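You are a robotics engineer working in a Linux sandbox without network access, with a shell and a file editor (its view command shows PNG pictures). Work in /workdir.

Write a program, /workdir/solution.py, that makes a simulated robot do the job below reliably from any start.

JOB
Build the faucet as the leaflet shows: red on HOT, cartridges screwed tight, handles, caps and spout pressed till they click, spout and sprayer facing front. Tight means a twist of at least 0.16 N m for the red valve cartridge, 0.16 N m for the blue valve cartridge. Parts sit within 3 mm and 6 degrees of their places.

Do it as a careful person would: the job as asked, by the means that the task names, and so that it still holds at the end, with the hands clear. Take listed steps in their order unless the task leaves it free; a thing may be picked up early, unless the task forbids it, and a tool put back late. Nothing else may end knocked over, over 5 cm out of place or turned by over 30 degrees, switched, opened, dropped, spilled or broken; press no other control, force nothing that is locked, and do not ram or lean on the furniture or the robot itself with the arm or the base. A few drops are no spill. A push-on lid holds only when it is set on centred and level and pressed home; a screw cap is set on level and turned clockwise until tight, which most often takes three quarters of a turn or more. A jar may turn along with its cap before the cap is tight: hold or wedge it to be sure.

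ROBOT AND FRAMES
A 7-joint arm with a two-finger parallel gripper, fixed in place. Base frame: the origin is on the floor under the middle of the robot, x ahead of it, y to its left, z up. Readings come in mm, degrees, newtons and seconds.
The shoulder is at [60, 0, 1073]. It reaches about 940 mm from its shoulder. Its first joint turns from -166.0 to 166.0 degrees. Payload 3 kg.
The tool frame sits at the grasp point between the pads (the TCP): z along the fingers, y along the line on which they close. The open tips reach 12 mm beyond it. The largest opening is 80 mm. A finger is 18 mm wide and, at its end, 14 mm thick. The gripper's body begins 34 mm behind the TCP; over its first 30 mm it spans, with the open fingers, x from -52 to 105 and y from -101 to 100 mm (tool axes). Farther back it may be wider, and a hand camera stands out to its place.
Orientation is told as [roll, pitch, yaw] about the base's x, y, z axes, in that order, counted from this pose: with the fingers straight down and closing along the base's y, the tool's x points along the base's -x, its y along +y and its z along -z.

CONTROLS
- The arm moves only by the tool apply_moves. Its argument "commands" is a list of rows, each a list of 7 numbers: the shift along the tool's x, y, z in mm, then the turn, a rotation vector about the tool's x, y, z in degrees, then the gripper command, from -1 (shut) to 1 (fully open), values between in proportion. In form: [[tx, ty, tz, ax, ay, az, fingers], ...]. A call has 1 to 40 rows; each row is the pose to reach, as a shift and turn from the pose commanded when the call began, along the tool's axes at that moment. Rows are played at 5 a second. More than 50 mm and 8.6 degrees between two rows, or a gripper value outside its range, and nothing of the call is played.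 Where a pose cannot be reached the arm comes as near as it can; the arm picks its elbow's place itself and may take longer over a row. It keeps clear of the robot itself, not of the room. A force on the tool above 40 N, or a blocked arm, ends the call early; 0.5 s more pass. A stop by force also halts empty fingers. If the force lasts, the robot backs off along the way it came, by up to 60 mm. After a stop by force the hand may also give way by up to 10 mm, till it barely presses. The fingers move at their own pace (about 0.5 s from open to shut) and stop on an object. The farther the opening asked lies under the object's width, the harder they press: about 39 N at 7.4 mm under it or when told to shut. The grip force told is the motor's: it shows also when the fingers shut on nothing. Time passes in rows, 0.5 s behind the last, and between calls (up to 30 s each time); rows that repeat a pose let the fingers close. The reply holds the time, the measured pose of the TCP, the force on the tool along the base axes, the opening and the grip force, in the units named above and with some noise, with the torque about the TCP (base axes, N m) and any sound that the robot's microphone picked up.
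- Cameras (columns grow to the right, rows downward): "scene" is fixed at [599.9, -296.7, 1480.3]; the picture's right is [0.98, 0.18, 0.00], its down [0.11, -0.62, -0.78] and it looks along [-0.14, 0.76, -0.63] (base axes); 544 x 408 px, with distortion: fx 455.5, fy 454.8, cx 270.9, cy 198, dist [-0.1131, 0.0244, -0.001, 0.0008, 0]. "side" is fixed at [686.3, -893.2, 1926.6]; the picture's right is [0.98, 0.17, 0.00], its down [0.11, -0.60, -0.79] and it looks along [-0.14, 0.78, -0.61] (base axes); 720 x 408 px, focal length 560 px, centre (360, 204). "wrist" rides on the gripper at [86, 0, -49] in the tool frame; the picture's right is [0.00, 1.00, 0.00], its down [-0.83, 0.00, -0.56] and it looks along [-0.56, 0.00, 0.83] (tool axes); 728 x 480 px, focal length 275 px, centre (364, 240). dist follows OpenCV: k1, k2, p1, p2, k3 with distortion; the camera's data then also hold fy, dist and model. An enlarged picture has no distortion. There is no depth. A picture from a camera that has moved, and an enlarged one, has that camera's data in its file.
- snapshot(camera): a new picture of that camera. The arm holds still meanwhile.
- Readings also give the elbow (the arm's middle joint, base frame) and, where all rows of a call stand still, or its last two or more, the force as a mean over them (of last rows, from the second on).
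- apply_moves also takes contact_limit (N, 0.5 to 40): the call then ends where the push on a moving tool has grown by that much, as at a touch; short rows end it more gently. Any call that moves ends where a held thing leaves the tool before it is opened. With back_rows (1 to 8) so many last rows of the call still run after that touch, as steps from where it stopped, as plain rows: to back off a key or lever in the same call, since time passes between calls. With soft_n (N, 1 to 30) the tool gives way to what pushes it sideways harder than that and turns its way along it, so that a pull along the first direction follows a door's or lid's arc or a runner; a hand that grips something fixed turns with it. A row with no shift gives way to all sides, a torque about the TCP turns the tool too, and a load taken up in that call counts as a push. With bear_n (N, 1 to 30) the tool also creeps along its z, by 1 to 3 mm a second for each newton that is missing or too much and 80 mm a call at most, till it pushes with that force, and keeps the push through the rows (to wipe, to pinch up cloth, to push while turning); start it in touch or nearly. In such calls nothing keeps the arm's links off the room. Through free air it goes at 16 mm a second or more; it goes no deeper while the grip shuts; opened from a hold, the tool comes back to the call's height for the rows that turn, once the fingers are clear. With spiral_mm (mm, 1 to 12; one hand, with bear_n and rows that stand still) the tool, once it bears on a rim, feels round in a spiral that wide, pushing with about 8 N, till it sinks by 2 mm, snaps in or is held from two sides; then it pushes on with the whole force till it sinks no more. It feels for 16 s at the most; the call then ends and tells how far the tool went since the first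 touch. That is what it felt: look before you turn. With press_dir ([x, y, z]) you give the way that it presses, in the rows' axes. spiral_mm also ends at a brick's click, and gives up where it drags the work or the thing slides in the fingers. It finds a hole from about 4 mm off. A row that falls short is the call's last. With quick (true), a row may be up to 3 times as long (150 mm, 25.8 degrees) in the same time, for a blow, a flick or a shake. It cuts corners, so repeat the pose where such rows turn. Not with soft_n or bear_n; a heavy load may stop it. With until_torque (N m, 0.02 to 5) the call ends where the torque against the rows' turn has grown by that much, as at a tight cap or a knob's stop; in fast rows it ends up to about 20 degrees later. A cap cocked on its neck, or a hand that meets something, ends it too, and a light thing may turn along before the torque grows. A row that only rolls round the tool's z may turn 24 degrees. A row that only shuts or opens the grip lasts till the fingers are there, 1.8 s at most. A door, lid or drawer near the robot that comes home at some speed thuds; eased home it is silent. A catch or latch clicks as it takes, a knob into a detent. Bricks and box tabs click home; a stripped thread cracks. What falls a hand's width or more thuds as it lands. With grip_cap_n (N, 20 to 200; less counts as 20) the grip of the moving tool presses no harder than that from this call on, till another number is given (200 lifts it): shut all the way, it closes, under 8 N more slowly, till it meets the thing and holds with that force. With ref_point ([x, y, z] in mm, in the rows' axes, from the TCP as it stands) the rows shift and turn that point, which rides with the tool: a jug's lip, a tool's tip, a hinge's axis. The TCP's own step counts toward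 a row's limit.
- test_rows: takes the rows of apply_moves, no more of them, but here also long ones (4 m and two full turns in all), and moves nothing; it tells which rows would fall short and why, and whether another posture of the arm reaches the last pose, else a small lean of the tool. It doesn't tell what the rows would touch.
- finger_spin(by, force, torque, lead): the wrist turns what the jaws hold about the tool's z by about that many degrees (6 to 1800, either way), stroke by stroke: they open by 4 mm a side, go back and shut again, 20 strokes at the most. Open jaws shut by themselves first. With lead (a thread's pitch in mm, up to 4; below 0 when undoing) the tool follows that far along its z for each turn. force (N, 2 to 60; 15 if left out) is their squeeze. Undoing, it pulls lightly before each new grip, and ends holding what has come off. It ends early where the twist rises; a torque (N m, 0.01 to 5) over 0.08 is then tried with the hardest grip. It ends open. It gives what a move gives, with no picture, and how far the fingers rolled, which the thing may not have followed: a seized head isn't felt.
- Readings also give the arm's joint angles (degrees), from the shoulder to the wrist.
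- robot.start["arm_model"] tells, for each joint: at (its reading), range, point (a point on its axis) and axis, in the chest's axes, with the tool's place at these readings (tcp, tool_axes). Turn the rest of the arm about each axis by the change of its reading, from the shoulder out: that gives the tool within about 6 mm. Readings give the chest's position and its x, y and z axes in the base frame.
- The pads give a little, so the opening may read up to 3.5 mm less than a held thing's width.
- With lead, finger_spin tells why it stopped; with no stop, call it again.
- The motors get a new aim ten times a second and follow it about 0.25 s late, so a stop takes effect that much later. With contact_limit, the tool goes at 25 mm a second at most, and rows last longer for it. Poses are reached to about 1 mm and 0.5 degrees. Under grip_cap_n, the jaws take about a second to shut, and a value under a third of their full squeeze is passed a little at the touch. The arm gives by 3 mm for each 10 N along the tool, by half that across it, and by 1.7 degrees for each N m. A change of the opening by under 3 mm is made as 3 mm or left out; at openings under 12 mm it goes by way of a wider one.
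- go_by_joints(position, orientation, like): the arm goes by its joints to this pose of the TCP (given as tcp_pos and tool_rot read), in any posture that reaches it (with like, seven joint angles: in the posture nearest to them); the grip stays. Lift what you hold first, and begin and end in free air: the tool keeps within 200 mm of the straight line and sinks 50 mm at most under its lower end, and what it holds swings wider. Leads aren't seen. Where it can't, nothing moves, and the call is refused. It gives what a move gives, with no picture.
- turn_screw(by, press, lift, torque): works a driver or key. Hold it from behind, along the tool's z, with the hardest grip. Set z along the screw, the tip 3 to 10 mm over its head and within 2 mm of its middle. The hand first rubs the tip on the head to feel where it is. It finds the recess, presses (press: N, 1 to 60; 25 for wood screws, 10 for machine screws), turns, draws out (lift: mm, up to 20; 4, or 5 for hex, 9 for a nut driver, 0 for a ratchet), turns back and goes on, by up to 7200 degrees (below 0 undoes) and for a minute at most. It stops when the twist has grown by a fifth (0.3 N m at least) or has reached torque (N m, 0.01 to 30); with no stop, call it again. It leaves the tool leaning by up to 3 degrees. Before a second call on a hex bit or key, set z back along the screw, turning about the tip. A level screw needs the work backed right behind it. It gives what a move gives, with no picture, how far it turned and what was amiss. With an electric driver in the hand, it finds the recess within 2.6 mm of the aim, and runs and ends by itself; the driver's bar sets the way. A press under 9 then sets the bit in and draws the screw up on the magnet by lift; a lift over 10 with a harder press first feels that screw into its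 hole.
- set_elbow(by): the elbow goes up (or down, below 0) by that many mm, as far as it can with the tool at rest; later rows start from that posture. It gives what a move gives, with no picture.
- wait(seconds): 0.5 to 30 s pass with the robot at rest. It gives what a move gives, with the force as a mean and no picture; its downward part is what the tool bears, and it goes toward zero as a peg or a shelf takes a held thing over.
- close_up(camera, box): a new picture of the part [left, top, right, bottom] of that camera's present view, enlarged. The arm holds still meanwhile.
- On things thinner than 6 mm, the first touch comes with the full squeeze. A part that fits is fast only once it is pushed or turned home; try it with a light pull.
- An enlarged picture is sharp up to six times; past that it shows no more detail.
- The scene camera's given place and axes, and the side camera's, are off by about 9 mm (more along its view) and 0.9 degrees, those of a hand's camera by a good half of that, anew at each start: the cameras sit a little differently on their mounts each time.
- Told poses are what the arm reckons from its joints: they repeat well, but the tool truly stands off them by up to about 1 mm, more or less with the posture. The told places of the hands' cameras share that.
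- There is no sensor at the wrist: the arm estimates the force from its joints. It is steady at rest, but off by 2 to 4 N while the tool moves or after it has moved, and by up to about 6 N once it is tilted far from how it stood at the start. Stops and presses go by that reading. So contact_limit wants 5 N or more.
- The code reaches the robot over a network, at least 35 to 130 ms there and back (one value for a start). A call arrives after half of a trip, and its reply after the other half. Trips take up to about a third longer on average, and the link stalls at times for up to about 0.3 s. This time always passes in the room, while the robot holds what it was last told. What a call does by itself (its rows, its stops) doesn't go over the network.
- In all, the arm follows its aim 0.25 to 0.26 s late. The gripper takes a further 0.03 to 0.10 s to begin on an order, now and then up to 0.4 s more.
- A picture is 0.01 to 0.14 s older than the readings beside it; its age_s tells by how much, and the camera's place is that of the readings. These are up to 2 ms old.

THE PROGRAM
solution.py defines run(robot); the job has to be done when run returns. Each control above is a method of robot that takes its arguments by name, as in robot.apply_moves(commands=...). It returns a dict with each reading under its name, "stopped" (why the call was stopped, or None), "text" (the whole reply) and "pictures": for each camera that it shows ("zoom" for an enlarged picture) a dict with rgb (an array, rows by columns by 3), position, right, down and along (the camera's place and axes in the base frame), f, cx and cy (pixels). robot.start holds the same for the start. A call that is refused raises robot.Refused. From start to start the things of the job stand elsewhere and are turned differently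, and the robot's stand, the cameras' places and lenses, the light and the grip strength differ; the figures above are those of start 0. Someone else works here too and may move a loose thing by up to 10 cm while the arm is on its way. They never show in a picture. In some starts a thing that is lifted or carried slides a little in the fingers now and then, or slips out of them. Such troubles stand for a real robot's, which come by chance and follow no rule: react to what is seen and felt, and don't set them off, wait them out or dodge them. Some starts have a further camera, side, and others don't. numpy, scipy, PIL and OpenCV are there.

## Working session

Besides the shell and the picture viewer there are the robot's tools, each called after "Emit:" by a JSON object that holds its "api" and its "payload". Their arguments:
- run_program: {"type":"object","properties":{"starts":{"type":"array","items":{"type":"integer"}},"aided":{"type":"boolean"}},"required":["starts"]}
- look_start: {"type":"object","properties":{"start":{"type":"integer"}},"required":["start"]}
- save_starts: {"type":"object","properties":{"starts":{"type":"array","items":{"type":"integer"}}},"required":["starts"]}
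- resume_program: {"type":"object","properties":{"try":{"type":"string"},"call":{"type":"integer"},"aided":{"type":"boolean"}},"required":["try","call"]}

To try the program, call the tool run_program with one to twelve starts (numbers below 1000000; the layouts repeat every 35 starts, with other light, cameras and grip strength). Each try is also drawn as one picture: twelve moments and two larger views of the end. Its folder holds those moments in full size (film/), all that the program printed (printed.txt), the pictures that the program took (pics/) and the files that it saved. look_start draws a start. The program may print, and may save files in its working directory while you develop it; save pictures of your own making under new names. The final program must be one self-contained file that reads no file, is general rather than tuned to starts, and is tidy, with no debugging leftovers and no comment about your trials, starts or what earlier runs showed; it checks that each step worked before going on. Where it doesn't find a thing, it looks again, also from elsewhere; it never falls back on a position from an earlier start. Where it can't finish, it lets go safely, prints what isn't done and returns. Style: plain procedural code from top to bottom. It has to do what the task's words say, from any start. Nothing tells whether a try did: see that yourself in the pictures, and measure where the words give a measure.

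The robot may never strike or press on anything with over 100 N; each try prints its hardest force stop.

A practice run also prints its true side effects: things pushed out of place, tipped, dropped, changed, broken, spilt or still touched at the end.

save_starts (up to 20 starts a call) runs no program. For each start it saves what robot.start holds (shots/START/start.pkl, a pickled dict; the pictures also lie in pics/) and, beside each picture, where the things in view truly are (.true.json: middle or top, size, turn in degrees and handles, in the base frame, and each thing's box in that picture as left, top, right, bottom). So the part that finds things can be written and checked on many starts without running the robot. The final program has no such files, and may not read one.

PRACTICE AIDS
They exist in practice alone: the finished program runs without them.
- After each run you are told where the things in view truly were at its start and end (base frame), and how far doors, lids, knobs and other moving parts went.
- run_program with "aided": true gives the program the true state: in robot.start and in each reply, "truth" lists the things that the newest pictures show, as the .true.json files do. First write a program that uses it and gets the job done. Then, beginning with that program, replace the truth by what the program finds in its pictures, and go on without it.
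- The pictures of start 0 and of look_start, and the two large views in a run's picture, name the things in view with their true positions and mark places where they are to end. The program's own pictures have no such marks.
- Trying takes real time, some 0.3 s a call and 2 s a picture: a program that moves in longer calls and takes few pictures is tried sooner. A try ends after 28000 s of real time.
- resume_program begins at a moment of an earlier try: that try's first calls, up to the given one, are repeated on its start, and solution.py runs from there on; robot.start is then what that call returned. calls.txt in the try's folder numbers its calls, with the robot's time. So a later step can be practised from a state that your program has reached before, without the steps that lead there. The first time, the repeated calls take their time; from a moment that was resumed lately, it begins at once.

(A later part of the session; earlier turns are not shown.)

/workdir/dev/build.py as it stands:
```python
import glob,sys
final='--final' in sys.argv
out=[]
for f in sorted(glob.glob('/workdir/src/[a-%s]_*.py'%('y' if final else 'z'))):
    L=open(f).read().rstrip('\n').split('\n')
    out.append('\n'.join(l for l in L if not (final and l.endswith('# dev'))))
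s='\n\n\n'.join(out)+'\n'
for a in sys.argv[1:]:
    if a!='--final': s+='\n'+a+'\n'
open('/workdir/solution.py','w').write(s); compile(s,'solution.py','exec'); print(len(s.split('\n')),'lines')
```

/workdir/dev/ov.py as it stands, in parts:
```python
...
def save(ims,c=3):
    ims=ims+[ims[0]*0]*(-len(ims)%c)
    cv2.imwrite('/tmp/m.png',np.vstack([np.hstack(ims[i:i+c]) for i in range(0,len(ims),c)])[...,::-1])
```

View /tmp/ends.png

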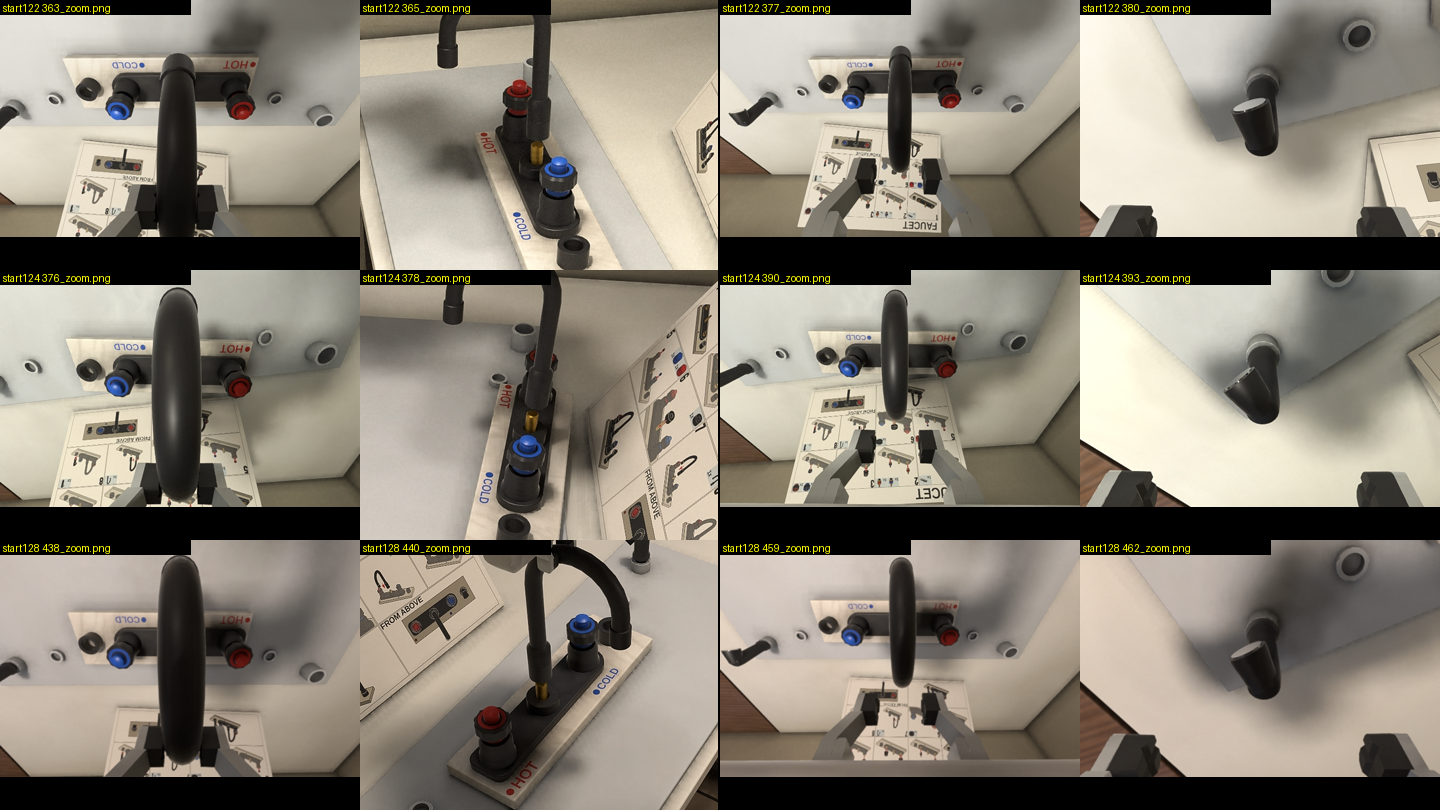

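View /tmp/before.png

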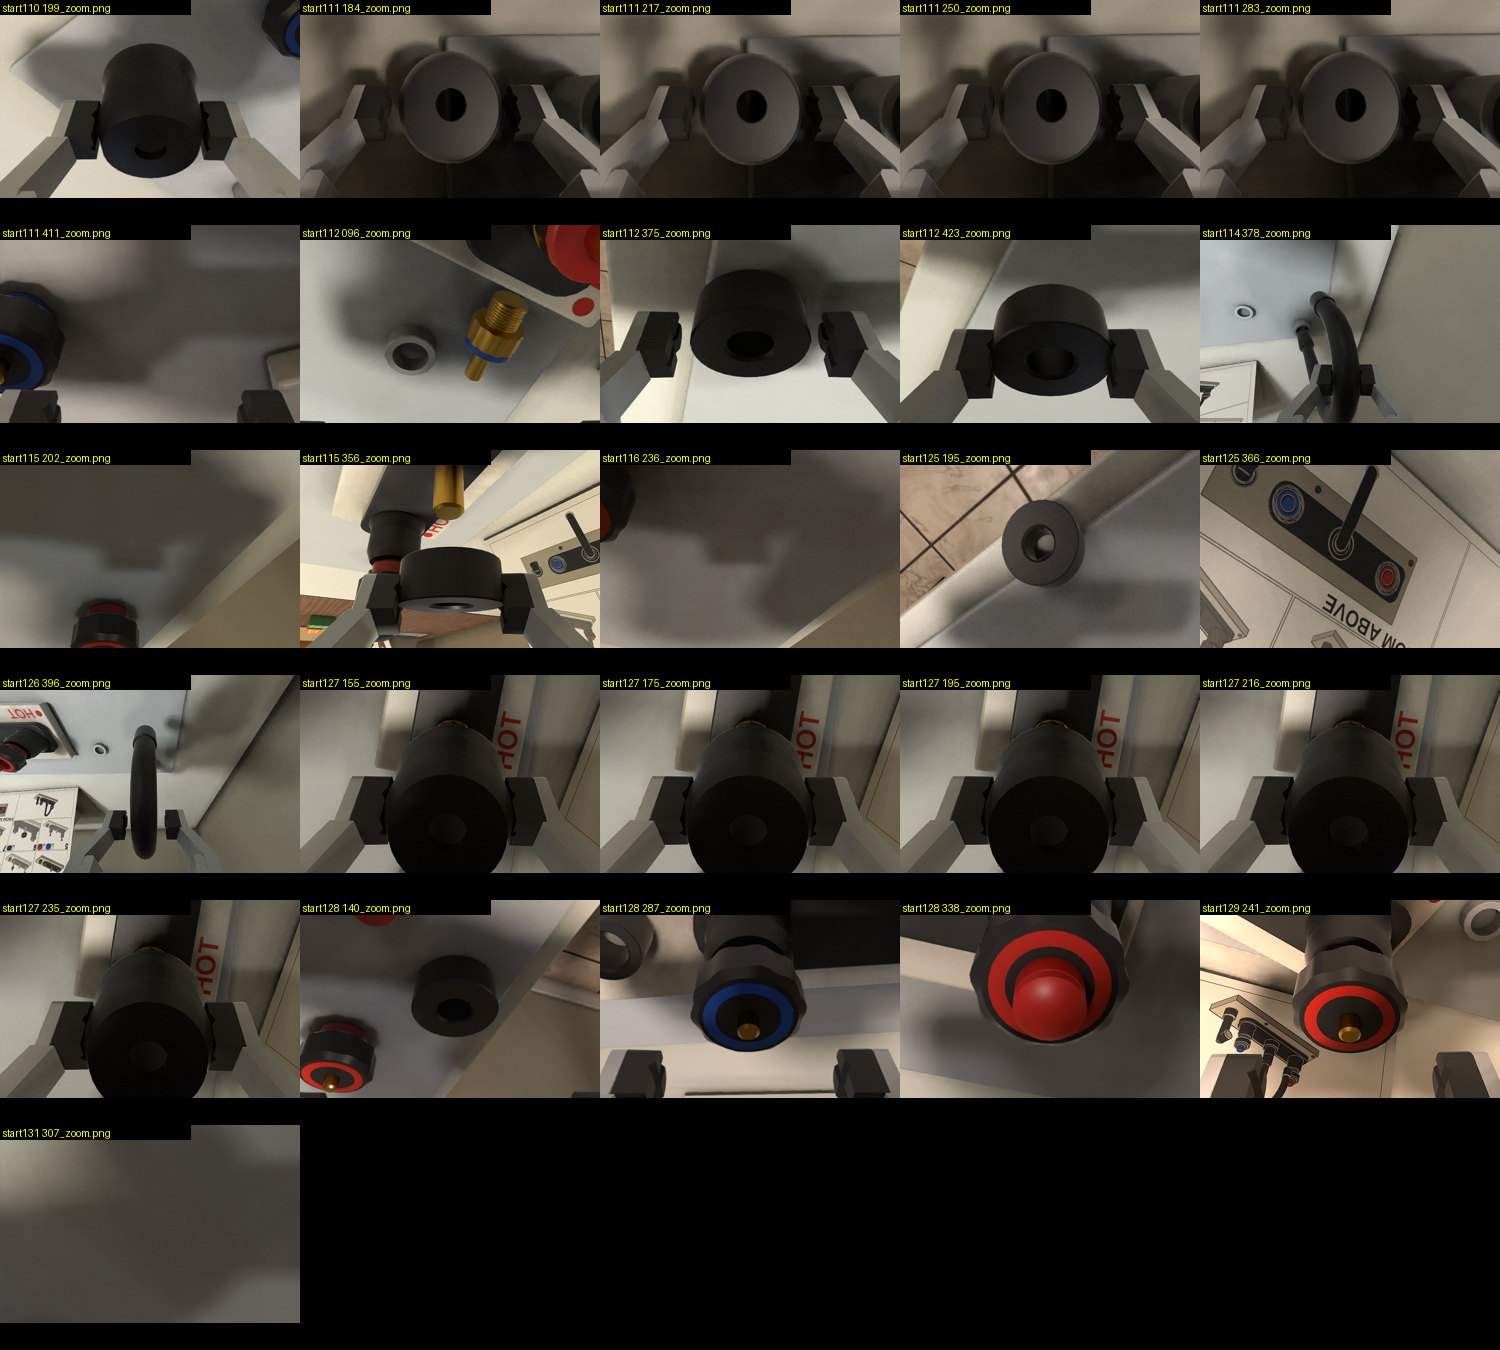

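```bash
cd /workdir && python3 dev/build.py && cat src/e_look.py
```

```text
1880 lines
# ---------------------------------------------------------------- looking

def look(job, point=None, size=0, name='wrist'):
    """A view of a camera without the hand, enlarged to a ball round a point if one is given."""
    lens = job['lenses'][name]
    if point is None:
        picture = job['robot'].snapshot(camera=name)['pictures'][name]
    else:
        place, rot = chain(job['tool'] if name == 'wrist' else (np.zeros(3), np.eye(3)), lens['pose'])
        pixel, depth = project(dict(lens, place=place, axes=rot.T), point)
        half = lens['frame'] * np.clip(size * lens['f'] / depth / lens['frame'][1], 1 / 12, 1 / 2)
        pixel = np.clip(pixel, half, lens['frame'] - half)
        box = np.round(np.r_[pixel - half, pixel + half]).astype(int).tolist()
        picture = job['robot'].close_up(camera=name, box=box)['pictures']['zoom']
    balls = hand_balls(job['reading']['grip_width']) + [0, 0, 0, 0.7 if name == 'wrist' else 3]
    fingers, palm = balls[:-len(PALM)], balls[-len(PALM):]
    groups = [fingers[(fingers[:, 1] * side > 0) & (abs(fingers[:, 2] - z) < 16)] for side in (1, -1) for z in (0, -25)]
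    groups += [palm[palm[:, 2] > -100], palm[palm[:, 2] < -100]] if name != 'wrist' else []
    groups = [np.c_[point_of(job['tool'], group[:, :3]), group[:, 3]] for group in groups]
    return screened(dict(make_view(picture, lens['mount']), tool=job['tool']), groups)


def viewpoints(job, point, size, but=()):
    """Two tool poses from which the hand camera sees a ball round a point from different sides."""
    eye, axes = job['lenses']['wrist']['pose']
    poses, costs = [], []
    for yaw in range(-90, 181, 30):
        for tilt in (0, -15):
            for distance in np.array([125, 180, 250, 330]) + 1.2 * size:
                for off in (0, 18):
                    rot = pointing(bearing_of(point) + yaw, tilt)
                    poses.append((point - rot @ (eye + distance * turn([0, off, 0]) @ axes[:, 2]), rot))
                    costs.append(0.12 * distance + 0.03 * abs(yaw) + 0.2 * off)
    blocks = obstacles(job, but)
    costs = costs + 2 * strain_of(poses, load_balls(job) + [0, 0, 0, 12], obstacles(job))
    rays = np.array([point_of(pose, eye) for pose in poses]) - point
    if but:
        sight = point + rays[:, None] * np.linspace(0.2, 1, 16)[:, None]
        costs += np.maximum(25 - gaps(sight, blocks[2:]).min(1), 0)
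    first = costs.argmin()
    second = (costs + np.maximum(50 - np.array([angle_between(ray, rays[first]) for ray in rays]), 0)).argmin()
    if not np.isfinite(costs[first]):
        raise Trouble('there is no place to look from')
    return [poses[first], poses[second]]


def look_round(job, point, size, but=()):
    views = []
    for pose in viewpoints(job, point, size, but):
        travel(job, pose)
        views.append(look(job, point, size + 22))
    return views


def scan(job, stations):
    """Whole views from stations (bearing, radius, height, tilt), raised where something is in the way."""
    views = []
    for bearing, radius, height, tilt in stations:
        poses = [(at_bearing(bearing, radius - lift / 3, height + lift), pointing(bearing, tilt))
                 for lift in (0, 50, 100, 170)]
        free = np.isfinite(strain_of(poses, load_balls(job) + [0, 0, 0, 20], obstacles(job)))
        if free.any():
            travel(job, poses[free.argmax()])
            views.append(behind(look(job), [in_hand(job)] if job['held'] else []))
    return views


def in_hand(job):
    return dict(job['held'], pose=chain(job['tool'], job['held']['pose']))


def calibrate(job, body):
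    """Fits the hand camera's mount, and the body with it, to close views from several sides; None if they disagree."""
    post = point_of(body, (POST, 0, 45))
    views = []
    for yaw, tilt, height in ((-90, 0, 150), (-30, -25, 140), (0, 20, 230), (40, -20, 200), (90, 15, 140)):
        radius = min(radius_of(post) - 20, 700 - 3 * max(tilt, 0))
        rot = pointing(bearing_of(post) + yaw, tilt)
        high, low = ((at_bearing(bearing_of(post), radius, body[0][2] + z), rot) for z in (290, height))
        for pose in (shifted(job['tool'], (high[0][2] - job['tool'][0][2]) * UP), high, low):
            travel(job, pose)
        views.append(look(job, post, 120))
    go(job, high, 32)
    pose, score = fit(BODY, body, views, (8, 8, 8, 0, 0, 2), (12, 10, 8, 5, 3, 2, 1.2, 1),
                      mount_slack=(6, 6, 6, 0.6, 0.6, 0.6))
    log('calibrate', pose[0].round(1), round(score, 2), views[0]['mount'].round(2))  # dev
    return pose if score > 0.35 else None


def first_look(job):
    """Finds the body and the board on the table that the scene camera looks at, and calibrates the hand camera."""
    place, rot = job['lenses']['scene']['pose']
    bearing = bearing_of(place + rot[:, 2] * (750 - place[2]) / rot[2, 2])
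    set_fingers(job, 80)
    go(job, shifted(job['tool'], max(1110 - job['tool'][0][2], 0) * UP), 32)
    for offset, radius in ((0, 390), (12, 480), (-45, 420), (45, 420)):
        job['lenses']['wrist']['mount'][:] = 0
        frame = at_bearing(bearing + offset, 620, 750), yawed(bearing + offset - 90)
        views = scan(job, [(bearing + offset + side, radius, 1110, -5) for side in (-30, -5, 20)])
        body = find_body(views, frame, BODY)
        body = body and calibrate(job, body)
        if body:
            views += scan(job, far_stations(body))
            # The brass parts look alike from both ends; the holder and the dots tell which way round the body is.
            job['body'] = max((body, chain(body, (np.array([2. * POST, 0, 0]), yawed(180)))),
                              key=lambda pose: fit(BODY, pose, views, (0,) * 6, (3,))[1])
            job['board'] = find_board(views, job['body'])
            return views
    raise Trouble('the faucet body is not to be seen')


def far_stations(body):
    return [(bearing_of(body[0]) + side, min(radius_of(body[0]), 680) - 30, 1060, 0) for side in (20, 0, -20)]


def list_parts(job, views, refuted=()):
    """Replaces the list of loose things by what the views show, but for finds that a closer look has refuted."""
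    wanted = [kind for kind, _ in STEPS[len(job['built']):]]
    if job['held']:
        del wanted[[kind is job['held']['kind'] for kind in wanted].index(True)]
    levels = (-3,) if job['surveys'] == 0 else (-12, 0, 22, 36)
    kept = [thing for thing in job['things'] if still_there(thing, views)]
    if job['surveys'] and job['surveys'] % 2 == 0:
        # Every other time the dark assembly is left out of the views, since it can outweigh a dark part beside it.
        views = [behind(view, [dict(kind=dict(shape=assembly(job) + DECK), pose=job['body'])]) for view in views]
    volume = carve(views, shifted(job['board'], 40 * job['board'][1][:, 1]), 580, 272, np.arange(-12, 228, LAYER))
    blank(volume, body_blocks(assembly(job), job['body']))
    job['things'] = find_parts(views, volume, wanted, kept, refuted, levels)
    job['surveys'] += 1
    log_things(job)  # dev


def survey(job, refuted=()):
    """Looks over the whole board again, each time from somewhat different places."""
    bearing = bearing_of(job['board'][0]) + (0, 9, -9)[job['surveys'] % 3]
    stations = [(bearing + side, (390, 450, 420)[job['surveys'] % 3], 1090, 0) for side in (-32, 0, 32)]
    if not job['held']:
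        set_fingers(job, 80)
    views = scan(job, stations + far_stations(job['body']))
    body, score = fit(assembly(job), job['body'], views, (1, 1, 0, 0, 0, 0.3), (4, 3))
    if score < 0.35 or max(apart(body, job['body'])) > 2:
        body = find_body(views, job['board'], assembly(job))
        if body is None:
            raise Trouble('the faucet body is not to be seen')
        job['body'] = np.r_[body[0][:2], job['body'][0][2]], body[1]
        list_parts(job, views, refuted)
        measure_body(job)
    else:
        list_parts(job, views, refuted)


def firm_shape(job):
    """The assembly with edges only on the parts that have no play."""
    shape = list(BODY)
    for kind, x in job['built']:
        shape += moved(plain(kind['shape']) if kind['joint'] == 'loose' else kind['shape'], [x, 0, kind['home']])
    return shape


def measure_body(job):
    """Corrects the body's pose from close views of both its ends."""
    views = [view for x in (HOT, COLD) for view in look_round(job, point_of(job['body'], (x, 0, 60)), 70)]
    if job['held']:
        views = [behind(view, [in_hand(dict(job, tool=view['tool']))]) for view in views]
    job['body'] = fit(firm_shape(job), job['body'], views, (5, 5, 0, 0, 0, 2), (6, 4, 3, 2, 1.2))[0]
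    log('measure_body', job['body'][0].round(1))  # dev


def unhidden(job, view, thing):
    """The view without what other loose things in front of this one hide."""
    depth = project(view, middle_of(thing))[1]
    return behind(view, [other for other in job['things'] if other is not thing
                         and project(view, point_of(other['pose'], other['kind']['skin']))[1].mean() < depth])


def in_plain_view(job, view, thing):
    """Whether little stands between the camera and the thing's outline."""
    points = outline(thing['kind']['shape'], thing['pose'], view)[0]
    sight = points[:, None] + (camera(view)[0] - points)[:, None] * np.linspace(0.1, 1, 24)[:, None]
    return (gaps(sight, obstacles(job, [thing])[4:]).min(1) > 0).sum() > 0.7 * len(points)


def floats(job, thing, pose):
    """Whether a thing in this pose would rest on nothing, as a part that is only drawn on the leaflet seems to."""
    blocks = obstacles(job, [thing])
    return gaps(point_of(pose, thing['kind']['skin']), blocks[:2] + blocks[4:]).min() > 9


def end_for_end(kind, pose):
    return chain(pose, (2 * kind['middle'], turn([0, 180, 0])))


def fit_loose(kind, views, guesses):
    """The best fit of a loose part from the guesses, with its score."""
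    best = guesses[0], 0
    for guess in guesses:
        if best[1] < 0.75:
            best = max(best, refit(kind, guess, views, (9, 6, 4, 2.5, 1.5)), key=lambda found: found[1])
    if 'stubby' in kind:
        # The outline fits either way round; the right way also explains the socket, wherever that shows.
        ends = best, refit(kind, end_for_end(kind, best[0]), views, (4, 2.5, 1.5))
        edges = [sum(len(outline(kind['shape'], pose, view)[0]) for view in views) for pose, _ in ends]
        log('   ends', np.round([ends[0][1], ends[1][1]], 2), edges)  # dev
        best = ends[np.argmax(np.sqrt(edges) * [score for _, score in ends])]
    pose, score = best
    if kind['round']:
        middle, axis = point_of(pose, kind['middle']), pose[1][:, 2]
        if angle_between(axis, UP) < 12:
            flat = fit(kind['shape'], (middle - kind['middle'], np.eye(3)), views, (3, 3, 3, 0, 0, 0), (3, 2, 1.5))
            pose, score = flat if flat[1] > score - 0.12 else best
        # With one of its cross axes level, a round part offers grasps whose fingers are level too.
        axis = pose[1][:, 2]
        level = unit(np.cross(UP, axis if abs(axis[2]) < 0.999 else pose[0] - SHOULDER))
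        level = unit(level - axis * (level @ axis))
        pose = pose[0], np.array([np.cross(level, axis), level, axis]).T
    return pose, score


def rivals_of(kind):
    """The other kinds of round part that a round one might be taken for."""
    kinds = {each['name']: each for each, _ in STEPS if each['round'] and kind['round'] and each is not kind}
    return [each for each in kinds.values() if abs(each['width'] - kind['width']) < 2]


def inspect(job, thing):
    """Corrects a loose thing's pose from two close views, and tells whether it is there and no other kind of part."""
    kind, middle = thing['kind'], middle_of(thing)
    set_fingers(job, 80)
    views = [unhidden(job, view, thing) for view in look_round(job, middle, kind['size'], [thing])]
    if kind['round']:
        rots = [rot for way in ('upright', 'lying') for rot, _ in stances_of(kind, way)]
        rots += [yawed(yaw) @ turn([0, 28, 0]) for yaw in range(0, 360, 90)]
    else:
        rots = [thing['pose'][1] @ yawed(roll) for roll in (range(30, 360, 30) if kind is SPRAYER else (-12, 12))]
    pose, score = fit_loose(kind, views, [thing['pose']] + [(middle - rot @ kind['middle'], rot) for rot in rots])
    log_fit(job, 'inspect', dict(thing, pose=pose), views, score, pose[1][:, 2].round(2))  # dev
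    if score < 0.36 or floats(job, thing, pose):
        return False
    middle, rots = point_of(pose, kind['middle']), [pose[1]] + (rots[:1] if score > 0.6 else rots)
    for rival in rivals_of(kind):
        if fit_loose(rival, views, [(middle - rot @ rival['middle'], rot) for rot in rots])[1] > score + 0.03:
            log('   rival wins', rival['name'])  # dev
            return False
    # The collar is the same either way up.
    thing['pose'] = end_for_end(kind, pose) if kind is COLLAR and pose[1][2, 2] < -0.3 else pose
    return True


def confirm(job, thing):
    """Checks in a new view that the thing is still where it was seen, unless it is hidden from there."""
    kind = thing['kind']
    view = unhidden(job, look(job, middle_of(thing), kind['size'] + 15), thing)
    pose, score = fit(kind['shape'], thing['pose'], [view], (1.5, 1.5, 0.5, 1, 1, 1), (4, 2.5, 1.5), kind['middle'])
    log_fit(job, 'confirm', dict(thing, pose=pose), [view], score, in_plain_view(job, view, thing))  # dev
    gone = score < 0.25 or np.linalg.norm(point_of(pose, kind['middle']) - middle_of(thing)) > 3.5
    if gone and in_plain_view(job, view, thing):
        raise Trouble(f"the {kind['name']} is no longer where it was seen")


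def measure_hold(job, views):
    """Corrects the pose of the held part in the hand; it may have slid or swung between the pads."""
    held, tool = job['held'], job['tool']
    kind, known = held['kind'], held.get('known', held['pose'])
    slack = (2, 0.3, 2, 0.7, 3, 0.7) if kind['round'] else (2, 0.4, 2, 2, 3, 1.5)
    reaches = (6, 4, 2.5, 1.5, 1, 0.8) if kind['size'] > 20 else (3, 2, 1.5, 1, 0.8)
    down = unit(-tool[1][2] * [1, 0, 1])
    slides = [0 * down, 7 * down, 14 * down, 21 * down, 6 * down[::-1] * [1, 0, -1], 6 * down[::-1] * [-1, 0, 1]]
    tilts = (0, 10, -10, 22, -22) if kind['round'] else (0, 5, -5, 12, -12, 22, -22)
    guesses = [(slide, tilt, False) for tilt in tilts for slide in slides]
    # In a gleam, a black part can look lighter than what is behind it.
    guesses.insert(1, (0 * down, 0, kind['round']))
    best = held['pose'], 0
    for slide, tilt, glossy in guesses:
        if best[1] < 0.8 * held['score']:
            guess = chain(tool, chain((slide, turn([0, tilt, 0])), known))
            pose, score = fit(kind['shape'], guess, [dict(view, glossy=glossy) for view in views], slack, reaches,
                              inverse(known)[0], tool[1])
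            pose = chain(inverse(tool), pose)
            score -= 0.1 * any((*slide, tilt, glossy)) + 0.1 * apart(pose, known)[1] / kind['size']
            best = max(best, (pose, score), key=lambda found: found[1])
    log('   hold moved', np.round(apart(best[0], held['pose']), 1))  # dev
    if best[1] > (0.32 if kind['round'] else 0.2):
        # Later fits start from the first one, unless the part has plainly slid, so that their errors don't add up.
        stays = 'known' in held and max(apart(best[0], known)) < 7
        held.update(pose=best[0], score=min(best[1], 0.7), known=known if stays else best[0])
    log_fit(job, 'hold', in_hand(job), views, best[1])  # dev


def measure_site(job, view, x):
    """Corrects the body's position from a close view of one of its places, and tells whether it shows there."""
    shape = [piece for piece in firm_shape(job) if piece['at'][0] == x]
    pose, score = fit(shape, job['body'], [view], (1.5, 1.5, 0, 0, 0, 0), (4, 2.5, 1.5, 1, 0.8))
    log('   site moved', (pose[0] - job['body'][0]).round(2), round(score, 2))  # dev
    log_view('site', shape, pose, [view])  # dev
    there = score > 0.25 and apart(pose, job['body'])[0] < 4
    job['body'] = pose if there else job['body']
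    return there


def scene_views(job, point):
    """An enlarged view of the scene camera, aligned on the body, or none where the body doesn't show well."""
    view = look(job, point, 170, 'scene')
    score = fit(firm_shape(job), job['body'], [behind(view, [in_hand(job)])], (0,) * 6, (4, 3, 2, 1.5),
                mount_slack=(2, 2, 2, 0.1, 0.1, 0.1))[1]
    log('   scene', round(score, 2))  # dev
    return [view] if score > 0.35 else []


def seated(job, thing, x, height):
    """Whether a close view shows the part upright at its place on the body, at a height and facing front."""
    kind = thing['kind']
    home = chain(job['body'], (np.array([x, 0, height]), np.eye(3)))
    shape = kind['shape'] + moved(plain([piece for piece in assembly(job) if piece['at'][0] == x]), [-x, 0, -height])
    views = [look(job, point_of(home, kind['middle']), kind['size'] + 15)]
    for wide in (False, True):
        views += look_round(job, point_of(home, kind['middle']), kind['size']) if wide else []
        pose, score = fit(shape, home, views, (0.7, 0.7, 3, 1, 1, 3), (5, 3, 2, 1.2))
        off, rot = chain(inverse(home), pose)
        log_fit(job, 'seated', dict(thing, pose=pose), views, score, off.round(1), turn_of(rot).round(1))  # dev
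        tilt = angle_between(rot[:, 2], UP) if kind['round'] else apart(pose, home)[1]
        shows = score > (0.15 if wide and kind['joint'] == 'loose' else 0.3)
        if shows and np.hypot(*off[:2]) < 2.8 and abs(off[2]) < 2.6 and tilt < 5:
            return True
    return False
```

Emit:
{"api": "run_program", "payload": {"starts": [111,127,115,128]}}

```text
start 111: the program ran to its end; ended at 902 s after 450 calls; force stops 0; side effects: none; picture: runs/046_start111/film.png
truly, at the start (base frame, mm): faucet body middle [531.0, 484.0, 792.0], turned -45.0 degrees; valve cover middle [297.0, 843.0, 770.0], turned 98.0 degrees; valve cover middle [477.0, 280.0, 770.0], turned -157.0 degrees; spout collar middle [247.0, 463.0, 757.0], turned 84.0 degrees; side sprayer middle [808.0, 281.0, 808.0], turned -45.0 degrees; red valve cartridge middle [387.0, 659.0, 767.0], turned -112.0 degrees; red ringed handle middle [283.0, 555.0, 771.0], turned -45.0 degrees; red index cap middle [321.0, 522.0, 759.0], turned 142.0 degrees; blue valve cartridge middle [729.0, 343.0, 778.0], turned -45.0 degrees; blue ringed handle middle [607.0, 251.0, 771.0], turned 160.0 degrees; blue index cap middle [527.0, 311.0, 759.0], turned -45.0 degrees; gooseneck spout middle [296.0, 745.0, 860.0], turned -45.0 degrees
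truly, at the end (base frame, mm): faucet body middle [531.0, 484.0, 792.0], turned -45.0 degrees; valve cover middle [434.0, 580.0, 806.0], turned 29.0 degrees; valve cover middle [576.0, 438.0, 806.0], turned -171.0 degrees; spout collar middle [506.0, 509.0, 797.0], turned -73.0 degrees; side sprayer middle [624.0, 380.0, 830.0], turned -46.0 degrees; red valve cartridge middle [435.0, 580.0, 815.0], turned -176.0 degrees; red ringed handle middle [435.0, 580.0, 844.0], turned -83.0 degrees; red index cap middle [435.0, 580.0, 863.0], turned 136.0 degrees; blue valve cartridge middle [577.0, 439.0, 815.0], turned 0.0 degrees; blue ringed handle middle [577.0, 439.0, 844.0], turned 175.0 degrees; blue index cap middle [577.0, 439.0, 863.0], turned -39.0 degrees; gooseneck spout middle [465.0, 469.0, 916.0], turned -45.0 degrees; gray kit board middle [503.0, 456.0, 763.0], turned -45.0 degrees

start 127: the program ran to its end; ended at 833 s after 422 calls; force stops 0; side effects: none; picture: runs/046_start127/film.png
truly, at the start (base frame, mm): faucet body middle [697.0, -426.0, 792.0], turned 43.0 degrees; valve cover middle [654.0, -75.0, 765.0], turned -71.0 degrees; valve cover middle [293.0, -430.0, 765.0], turned 46.0 degrees; spout collar middle [539.0, -285.0, 761.0], turned 40.0 degrees; side sprayer middle [403.0, -688.0, 808.0], turned -13.0 degrees; red valve cartridge middle [829.0, -267.0, 778.0], turned -135.0 degrees; red ringed handle middle [702.0, -134.0, 771.0], turned -38.0 degrees; red index cap middle [660.0, -192.0, 759.0], turned -142.0 degrees; blue valve cartridge middle [487.0, -605.0, 778.0], turned -135.0 degrees; blue ringed handle middle [364.0, -467.0, 771.0], turned -67.0 degrees; blue index cap middle [457.0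, -403.0, 759.0], turned -135.0 degrees; gooseneck spout middle [893.0, -175.0, 860.0], turned -136.0 degrees; gray kit board middle [602.0, -379.0, 763.0], turned -135.0 degrees
truly, at the end (base frame, mm): faucet body middle [697.0, -425.0, 792.0], turned 43.0 degrees; valve cover middle [745.0, -381.0, 806.0], turned 52.0 degrees; valve cover middle [597.0, -517.0, 806.0], turned -46.0 degrees; spout collar middle [670.0, -449.0, 797.0], turned 71.0 degrees; side sprayer middle [805.0, -336.0, 830.0], turned 43.0 degrees; red valve cartridge middle [598.0, -517.0, 815.0], turned 155.0 degrees; red ringed handle middle [598.0, -517.0, 844.0], turned -68.0 degrees; red index cap middle [598.0, -517.0, 863.0], turned -164.0 degrees; blue valve cartridge middle [744.0, -381.0, 815.0], turned -78.0 degrees; blue ringed handle middle [744.0, -381.0, 844.0], turned -128.0 degrees; blue index cap middle [744.0, -381.0, 863.0], turned -121.0 degrees; gooseneck spout middle [710.0, -491.0, 916.0], turned 43.0 degrees; gray kit board middle [602.0, -379.0, 763.0], turned -135.0 degrees

start 115: the program ran to its end; ended at 877 s after 455 calls; force stops 0; side effects: none; picture: runs/046_start115/film.png
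truly, at the start (base frame, mm): faucet body middle [550.0, 568.0, 792.0], turned 136.0 degrees; valve cover middle [333.0, 707.0, 770.0], turned 118.0 degrees; valve cover middle [785.0, 283.0, 770.0], turned 91.0 degrees; spout collar middle [466.0, 330.0, 756.0], turned -62.0 degrees; side sprayer middle [786.0, 383.0, 808.0], turned 98.0 degrees; red valve cartridge middle [370.0, 779.0, 778.0], turned -44.0 degrees; red ringed handle middle [261.0, 628.0, 771.0], turned -6.0 degrees; red index cap middle [343.0, 577.0, 759.0], turned -44.0 degrees; blue valve cartridge middle [717.0, 447.0, 778.0], turned -44.0 degrees; blue ringed handle middle [592.0, 339.0, 771.0], turned -44.0 degrees; blue index cap middle [516.0, 411.0, 759.0], turned -44.0 degrees; gooseneck spout middle [276.0, 841.0, 860.0], turned -44.0 degrees
truly, at the end (base frame, mm): faucet body middle [549.0, 567.0, 792.0], turned 136.0 degrees; valve cover middle [503.0, 612.0, 806.0], turned 88.0 degrees; valve cover middle [647.0, 475.0, 806.0], turned 31.0 degrees; spout collar middle [575.0, 543.0, 797.0], turned -133.0 degrees; side sprayer middle [453.0, 670.0, 830.0], turned 137.0 degrees; red ringed handle middle [647.0, 474.0, 844.0], turned -41.0 degrees; red index cap middle [647.0, 474.0, 863.0], turned -70.0 degrees; blue valve cartridge middle [502.0, 612.0, 815.0], turned 67.0 degrees; blue ringed handle middle [502.0, 612.0, 844.0], turned -24.0 degrees; blue index cap middle [502.0, 612.0, 863.0], turned -33.0 degrees; gooseneck spout middle [614.0, 584.0, 916.0], turned 137.0 degrees; gray kit board middle [488.0, 556.0, 763.0], turned -44.0 degrees

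start 128: the program ran to its end; ended at 754 s after 385 calls; force stops 0; side effects: none; picture: runs/046_start128/film.png
truly, at the start (base frame, mm): faucet body middle [496.0, 435.0, 792.0], turned -45.0 degrees; valve cover middle [458.0, 316.0, 770.0], turned 38.0 degrees; valve cover middle [417.0, 238.0, 770.0], turned 31.0 degrees; spout collar middle [259.0, 426.0, 761.0], turned -56.0 degrees; side sprayer middle [772.0, 230.0, 808.0], turned -45.0 degrees; red valve cartridge middle [356.0, 634.0, 778.0], turned -45.0 degrees; red ringed handle middle [249.0, 508.0, 771.0], turned -45.0 degrees; red index cap middle [322.0, 433.0, 759.0], turned -45.0 degrees; blue valve cartridge middle [693.0, 293.0, 778.0], turned -45.0 degrees; blue ringed handle middle [565.0, 188.0, 771.0], turned -45.0 degrees; blue index cap middle [491.0, 262.0, 759.0], turned -45.0 degrees; gooseneck spout middle [263.0, 698.0, 860.0], turned -46.0 degrees; gray kit board middle [467.0, 407.0, 763.0], turned -45.0 degrees
truly, at the end (base frame, mm): faucet body middle [496.0, 435.0, 792.0], turned -45.0 degrees; valve cover middle [400.0, 531.0, 806.0], turned 57.0 degrees; valve cover middle [541.0, 389.0, 806.0], turned 33.0 degrees; spout collar middle [471.0, 460.0, 797.0], turned -30.0 degrees; side sprayer middle [588.0, 330.0, 830.0], turned -46.0 degrees; red ringed handle middle [401.0, 531.0, 844.0], turned -55.0 degrees; red index cap middle [401.0, 531.0, 863.0], turned -44.0 degrees; blue valve cartridge middle [541.0, 389.0, 815.0], turned 45.0 degrees; blue ringed handle middle [541.0, 389.0, 844.0], turned -26.0 degrees; blue index cap middle [541.0, 389.0, 863.0], turned -37.0 degrees; gooseneck spout middle [431.0, 420.0, 916.0],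 turned -45.0 degrees; gray kit board middle [467.0, 407.0, 763.0], turned -45.0 degrees
```

```bash
cd /workdir && grep -c TROUBLE runs/046_*/log.txt; grep TROUBLE runs/046_*/log.txt; sed -n 112,166p runs/042_start111/calls.txt | paste - - - - - | tr -s '\t' '|'; echo; sed -n 245,300p runs/042_start111/calls.txt | paste - - - - - | tr -s '\t' '|'; echo; sed -n 100,135p runs/045_start127/calls.txt | paste - - - - - | tr -s '\t' '|'; echo;  sed -n 200,250p runs/045_start127/calls.txt | paste - - - - - | tr -s '\t' '|'
cat > /tmp/sheet.py <<'E'
import sys,glob,os
from PIL import Image, ImageDraw
def sheet(files,out,w=360,cols=4):
    ims=[]
    for f,l in files:
        im=Image.open(f).convert('RGB'); im.thumbnail((w,w*2//3)); d=ImageDraw.Draw(im); d.rectangle((0,0,150,14),fill='black'); d.text((3,2),l,fill='yellow'); ims.append(im)
    rows=(len(ims)+cols-1)//cols
    S=Image.new('RGB',(w*cols,w*2//3*rows))
    for i,im in enumerate(ims): S.paste(im,(i%cols*w,i//cols*(w*2//3)))
    S.save(out)
run='runs/'+sys.argv[1]; spans=[tuple(map(int,a.split('-'))) for a in sys.argv[3:]]
calls=[l.split() for l in open(run+'/calls.txt')]
pics=[f for f in sorted(glob.glob(run+'/pics/*.png')) if not os.path.basename(f).startswith('000')]
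looks=[c for c in calls if c[3] in('snapshot','close_up')]
sheet([(f,'call %s %s'%(c[0],os.path.basename(f)[:3])) for f,c in zip(pics,looks) if any(a<=int(c[0])<=b for a,b in spans)],sys.argv[2])
E
python3 /tmp/sheet.py 042_start111 /tmp/a.png 112-166 268-296; python3 /tmp/sheet.py 045_start127 /tmp/b.png 112-130 218-250
```

```text
runs/046_start111/log.txt:1
runs/046_start115/log.txt:2
runs/046_start127/log.txt:0
runs/046_start128/log.txt:0
runs/046_start111/log.txt:TROUBLE the red handle is no longer where it was seen
runs/046_start115/log.txt:TROUBLE the spout collar can't be put down as it is held
runs/046_start115/log.txt:TROUBLE the spout collar slipped out of the fingers
112 278.6 s apply_moves|113 279.3 s apply_moves|114 280.1 s apply_moves|115 341.1 s finger_spin|116 373.0 s finger_spin
117 385.6 s finger_spin|118 387.2 s apply_moves|119 387.3 s close_up|120 388.5 s apply_moves|121 392.3 s apply_moves
122 393.4 s set_elbow|123 393.5 s close_up|124 397.1 s apply_moves|125 397.2 s close_up|126 405.3 s apply_moves
127 405.4 s close_up|128 408.6 s apply_moves|129 408.6 s close_up|130 419.8 s apply_moves|131 425.2 s apply_moves
132 425.3 s close_up|133 426.3 s apply_moves|134 428.5 s apply_moves|135 428.6 s close_up|136 430.2 s apply_moves
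137 431.1 s apply_moves|138 431.2 s close_up|139 439.9 s apply_moves|140 442.6 s apply_moves|141 443.8 s apply_moves
142 445.4 s apply_moves|143 446.8 s apply_moves|144 451.9 s apply_moves|145 452.0 s close_up|146 454.0 s apply_moves
147 454.1 s close_up|148 455.6 s apply_moves|149 462.8 s apply_moves|150 465.4 s apply_moves|151 465.4 s close_up
152 466.4 s apply_moves|153 468.6 s apply_moves|154 468.7 s close_up|155 470.3 s apply_moves|156 472.1 s apply_moves
157 474.1 s apply_moves|158 475.8 s apply_moves|159 477.6 s apply_moves|160 478.8 s apply_moves|161 485.4 s apply_moves
162 488.4 s apply_moves|163 488.5 s snapshot|164 491.1 s apply_moves|165 491.2 s snapshot|166 493.9 s apply_moves

245 675.5 s apply_moves|246 677.7 s apply_moves|247 677.8 s close_up|248 679.1 s apply_moves|249 680.9 s apply_moves
250 682.7 s apply_moves|251 684.4 s apply_moves|252 686.2 s apply_moves|253 687.4 s apply_moves|254 694.0 s apply_moves
255 697.0 s apply_moves|256 697.1 s snapshot|257 699.7 s apply_moves|258 699.8 s snapshot|259 702.4 s apply_moves
260 703.6 s set_elbow|261 703.7 s snapshot|262 706.7 s apply_moves|263 706.8 s snapshot|264 709.2 s apply_moves
265 709.2 s snapshot|266 711.9 s apply_moves|267 711.9 s snapshot|268 722.2 s apply_moves|269 722.3 s close_up
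270 724.3 s apply_moves|271 724.4 s close_up|272 726.4 s apply_moves|273 732.8 s apply_moves|274 734.8 s apply_moves
275 734.9 s close_up|276 735.9 s apply_moves|277 738.1 s apply_moves|278 738.2 s close_up|279 739.4 s apply_moves
280 741.4 s apply_moves|281 741.5 s close_up|282 747.4 s apply_moves|283 747.5 s close_up|284 747.5 s snapshot
285 748.6 s apply_moves|286 748.7 s close_up|287 748.9 s snapshot|288 749.9 s apply_moves|289 750.9 s apply_moves
290 751.7 s apply_moves|291 752.5 s apply_moves|292 753.2 s apply_moves|293 754.0 s apply_moves|294 754.8 s apply_moves
295 755.8 s apply_moves|296 761.5 s apply_moves|297 762.7 s apply_moves|298 764.3 s apply_moves|299 764.3 s close_up
300 765.6 s apply_moves|

100 266.3 s apply_moves|101 266.4 s close_up|102 268.0 s apply_moves|103 269.6 s apply_moves|104 270.6 s apply_moves
105 271.4 s apply_moves|106 272.7 s apply_moves|107 334.8 s finger_spin|108 368.0 s finger_spin|109 379.5 s finger_spin
110 381.0 s apply_moves|111 381.1 s close_up|112 382.2 s apply_moves|113 386.4 s apply_moves|114 386.5 s close_up
115 390.5 s apply_moves|116 390.5 s close_up|117 393.5 s apply_moves|118 397.5 s apply_moves|119 397.6 s close_up
120 398.5 s apply_moves|121 400.7 s apply_moves|122 400.7 s close_up|123 401.9 s apply_moves|124 403.8 s apply_moves
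125 403.9 s close_up|126 408.1 s apply_moves|127 408.2 s close_up|128 409.2 s apply_moves|129 409.3 s close_up
130 409.3 s snapshot|131 411.1 s apply_moves|132 412.9 s apply_moves|133 414.6 s apply_moves|134 418.8 s apply_moves
135 418.9 s snapshot|

200 538.5 s apply_moves|201 538.6 s snapshot|202 546.5 s apply_moves|203 546.6 s close_up|204 546.6 s snapshot
205 548.4 s apply_moves|206 550.2 s apply_moves|207 551.9 s apply_moves|208 555.7 s apply_moves|209 556.9 s set_elbow
210 557.0 s snapshot|211 559.5 s apply_moves|212 559.6 s snapshot|213 562.4 s apply_moves|214 562.4 s snapshot
215 565.2 s apply_moves|216 565.3 s snapshot|217 568.0 s apply_moves|218 568.1 s snapshot|219 570.7 s apply_moves
220 570.7 s snapshot|221 580.5 s apply_moves|222 582.3 s apply_moves|223 584.0 s apply_moves|224 585.8 s apply_moves
225 592.0 s apply_moves|226 597.0 s apply_moves|227 598.1 s apply_moves|228 599.7 s apply_moves|229 601.0 s apply_moves
230 602.8 s apply_moves|231 604.5 s apply_moves|232 606.3 s apply_moves|233 608.0 s apply_moves|234 609.2 s apply_moves
235 612.0 s apply_moves|236 612.0 s snapshot|237 614.4 s apply_moves|238 614.4 s snapshot|239 616.8 s apply_moves
240 617.9 s set_elbow|241 618.0 s snapshot|242 621.1 s apply_moves|243 621.2 s snapshot|244 623.8 s apply_moves
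245 623.8 s snapshot|246 626.6 s apply_moves|247 626.6 s snapshot|248 638.0 s apply_moves|249 638.1 s close_up
250 642.1 s apply_moves|
```

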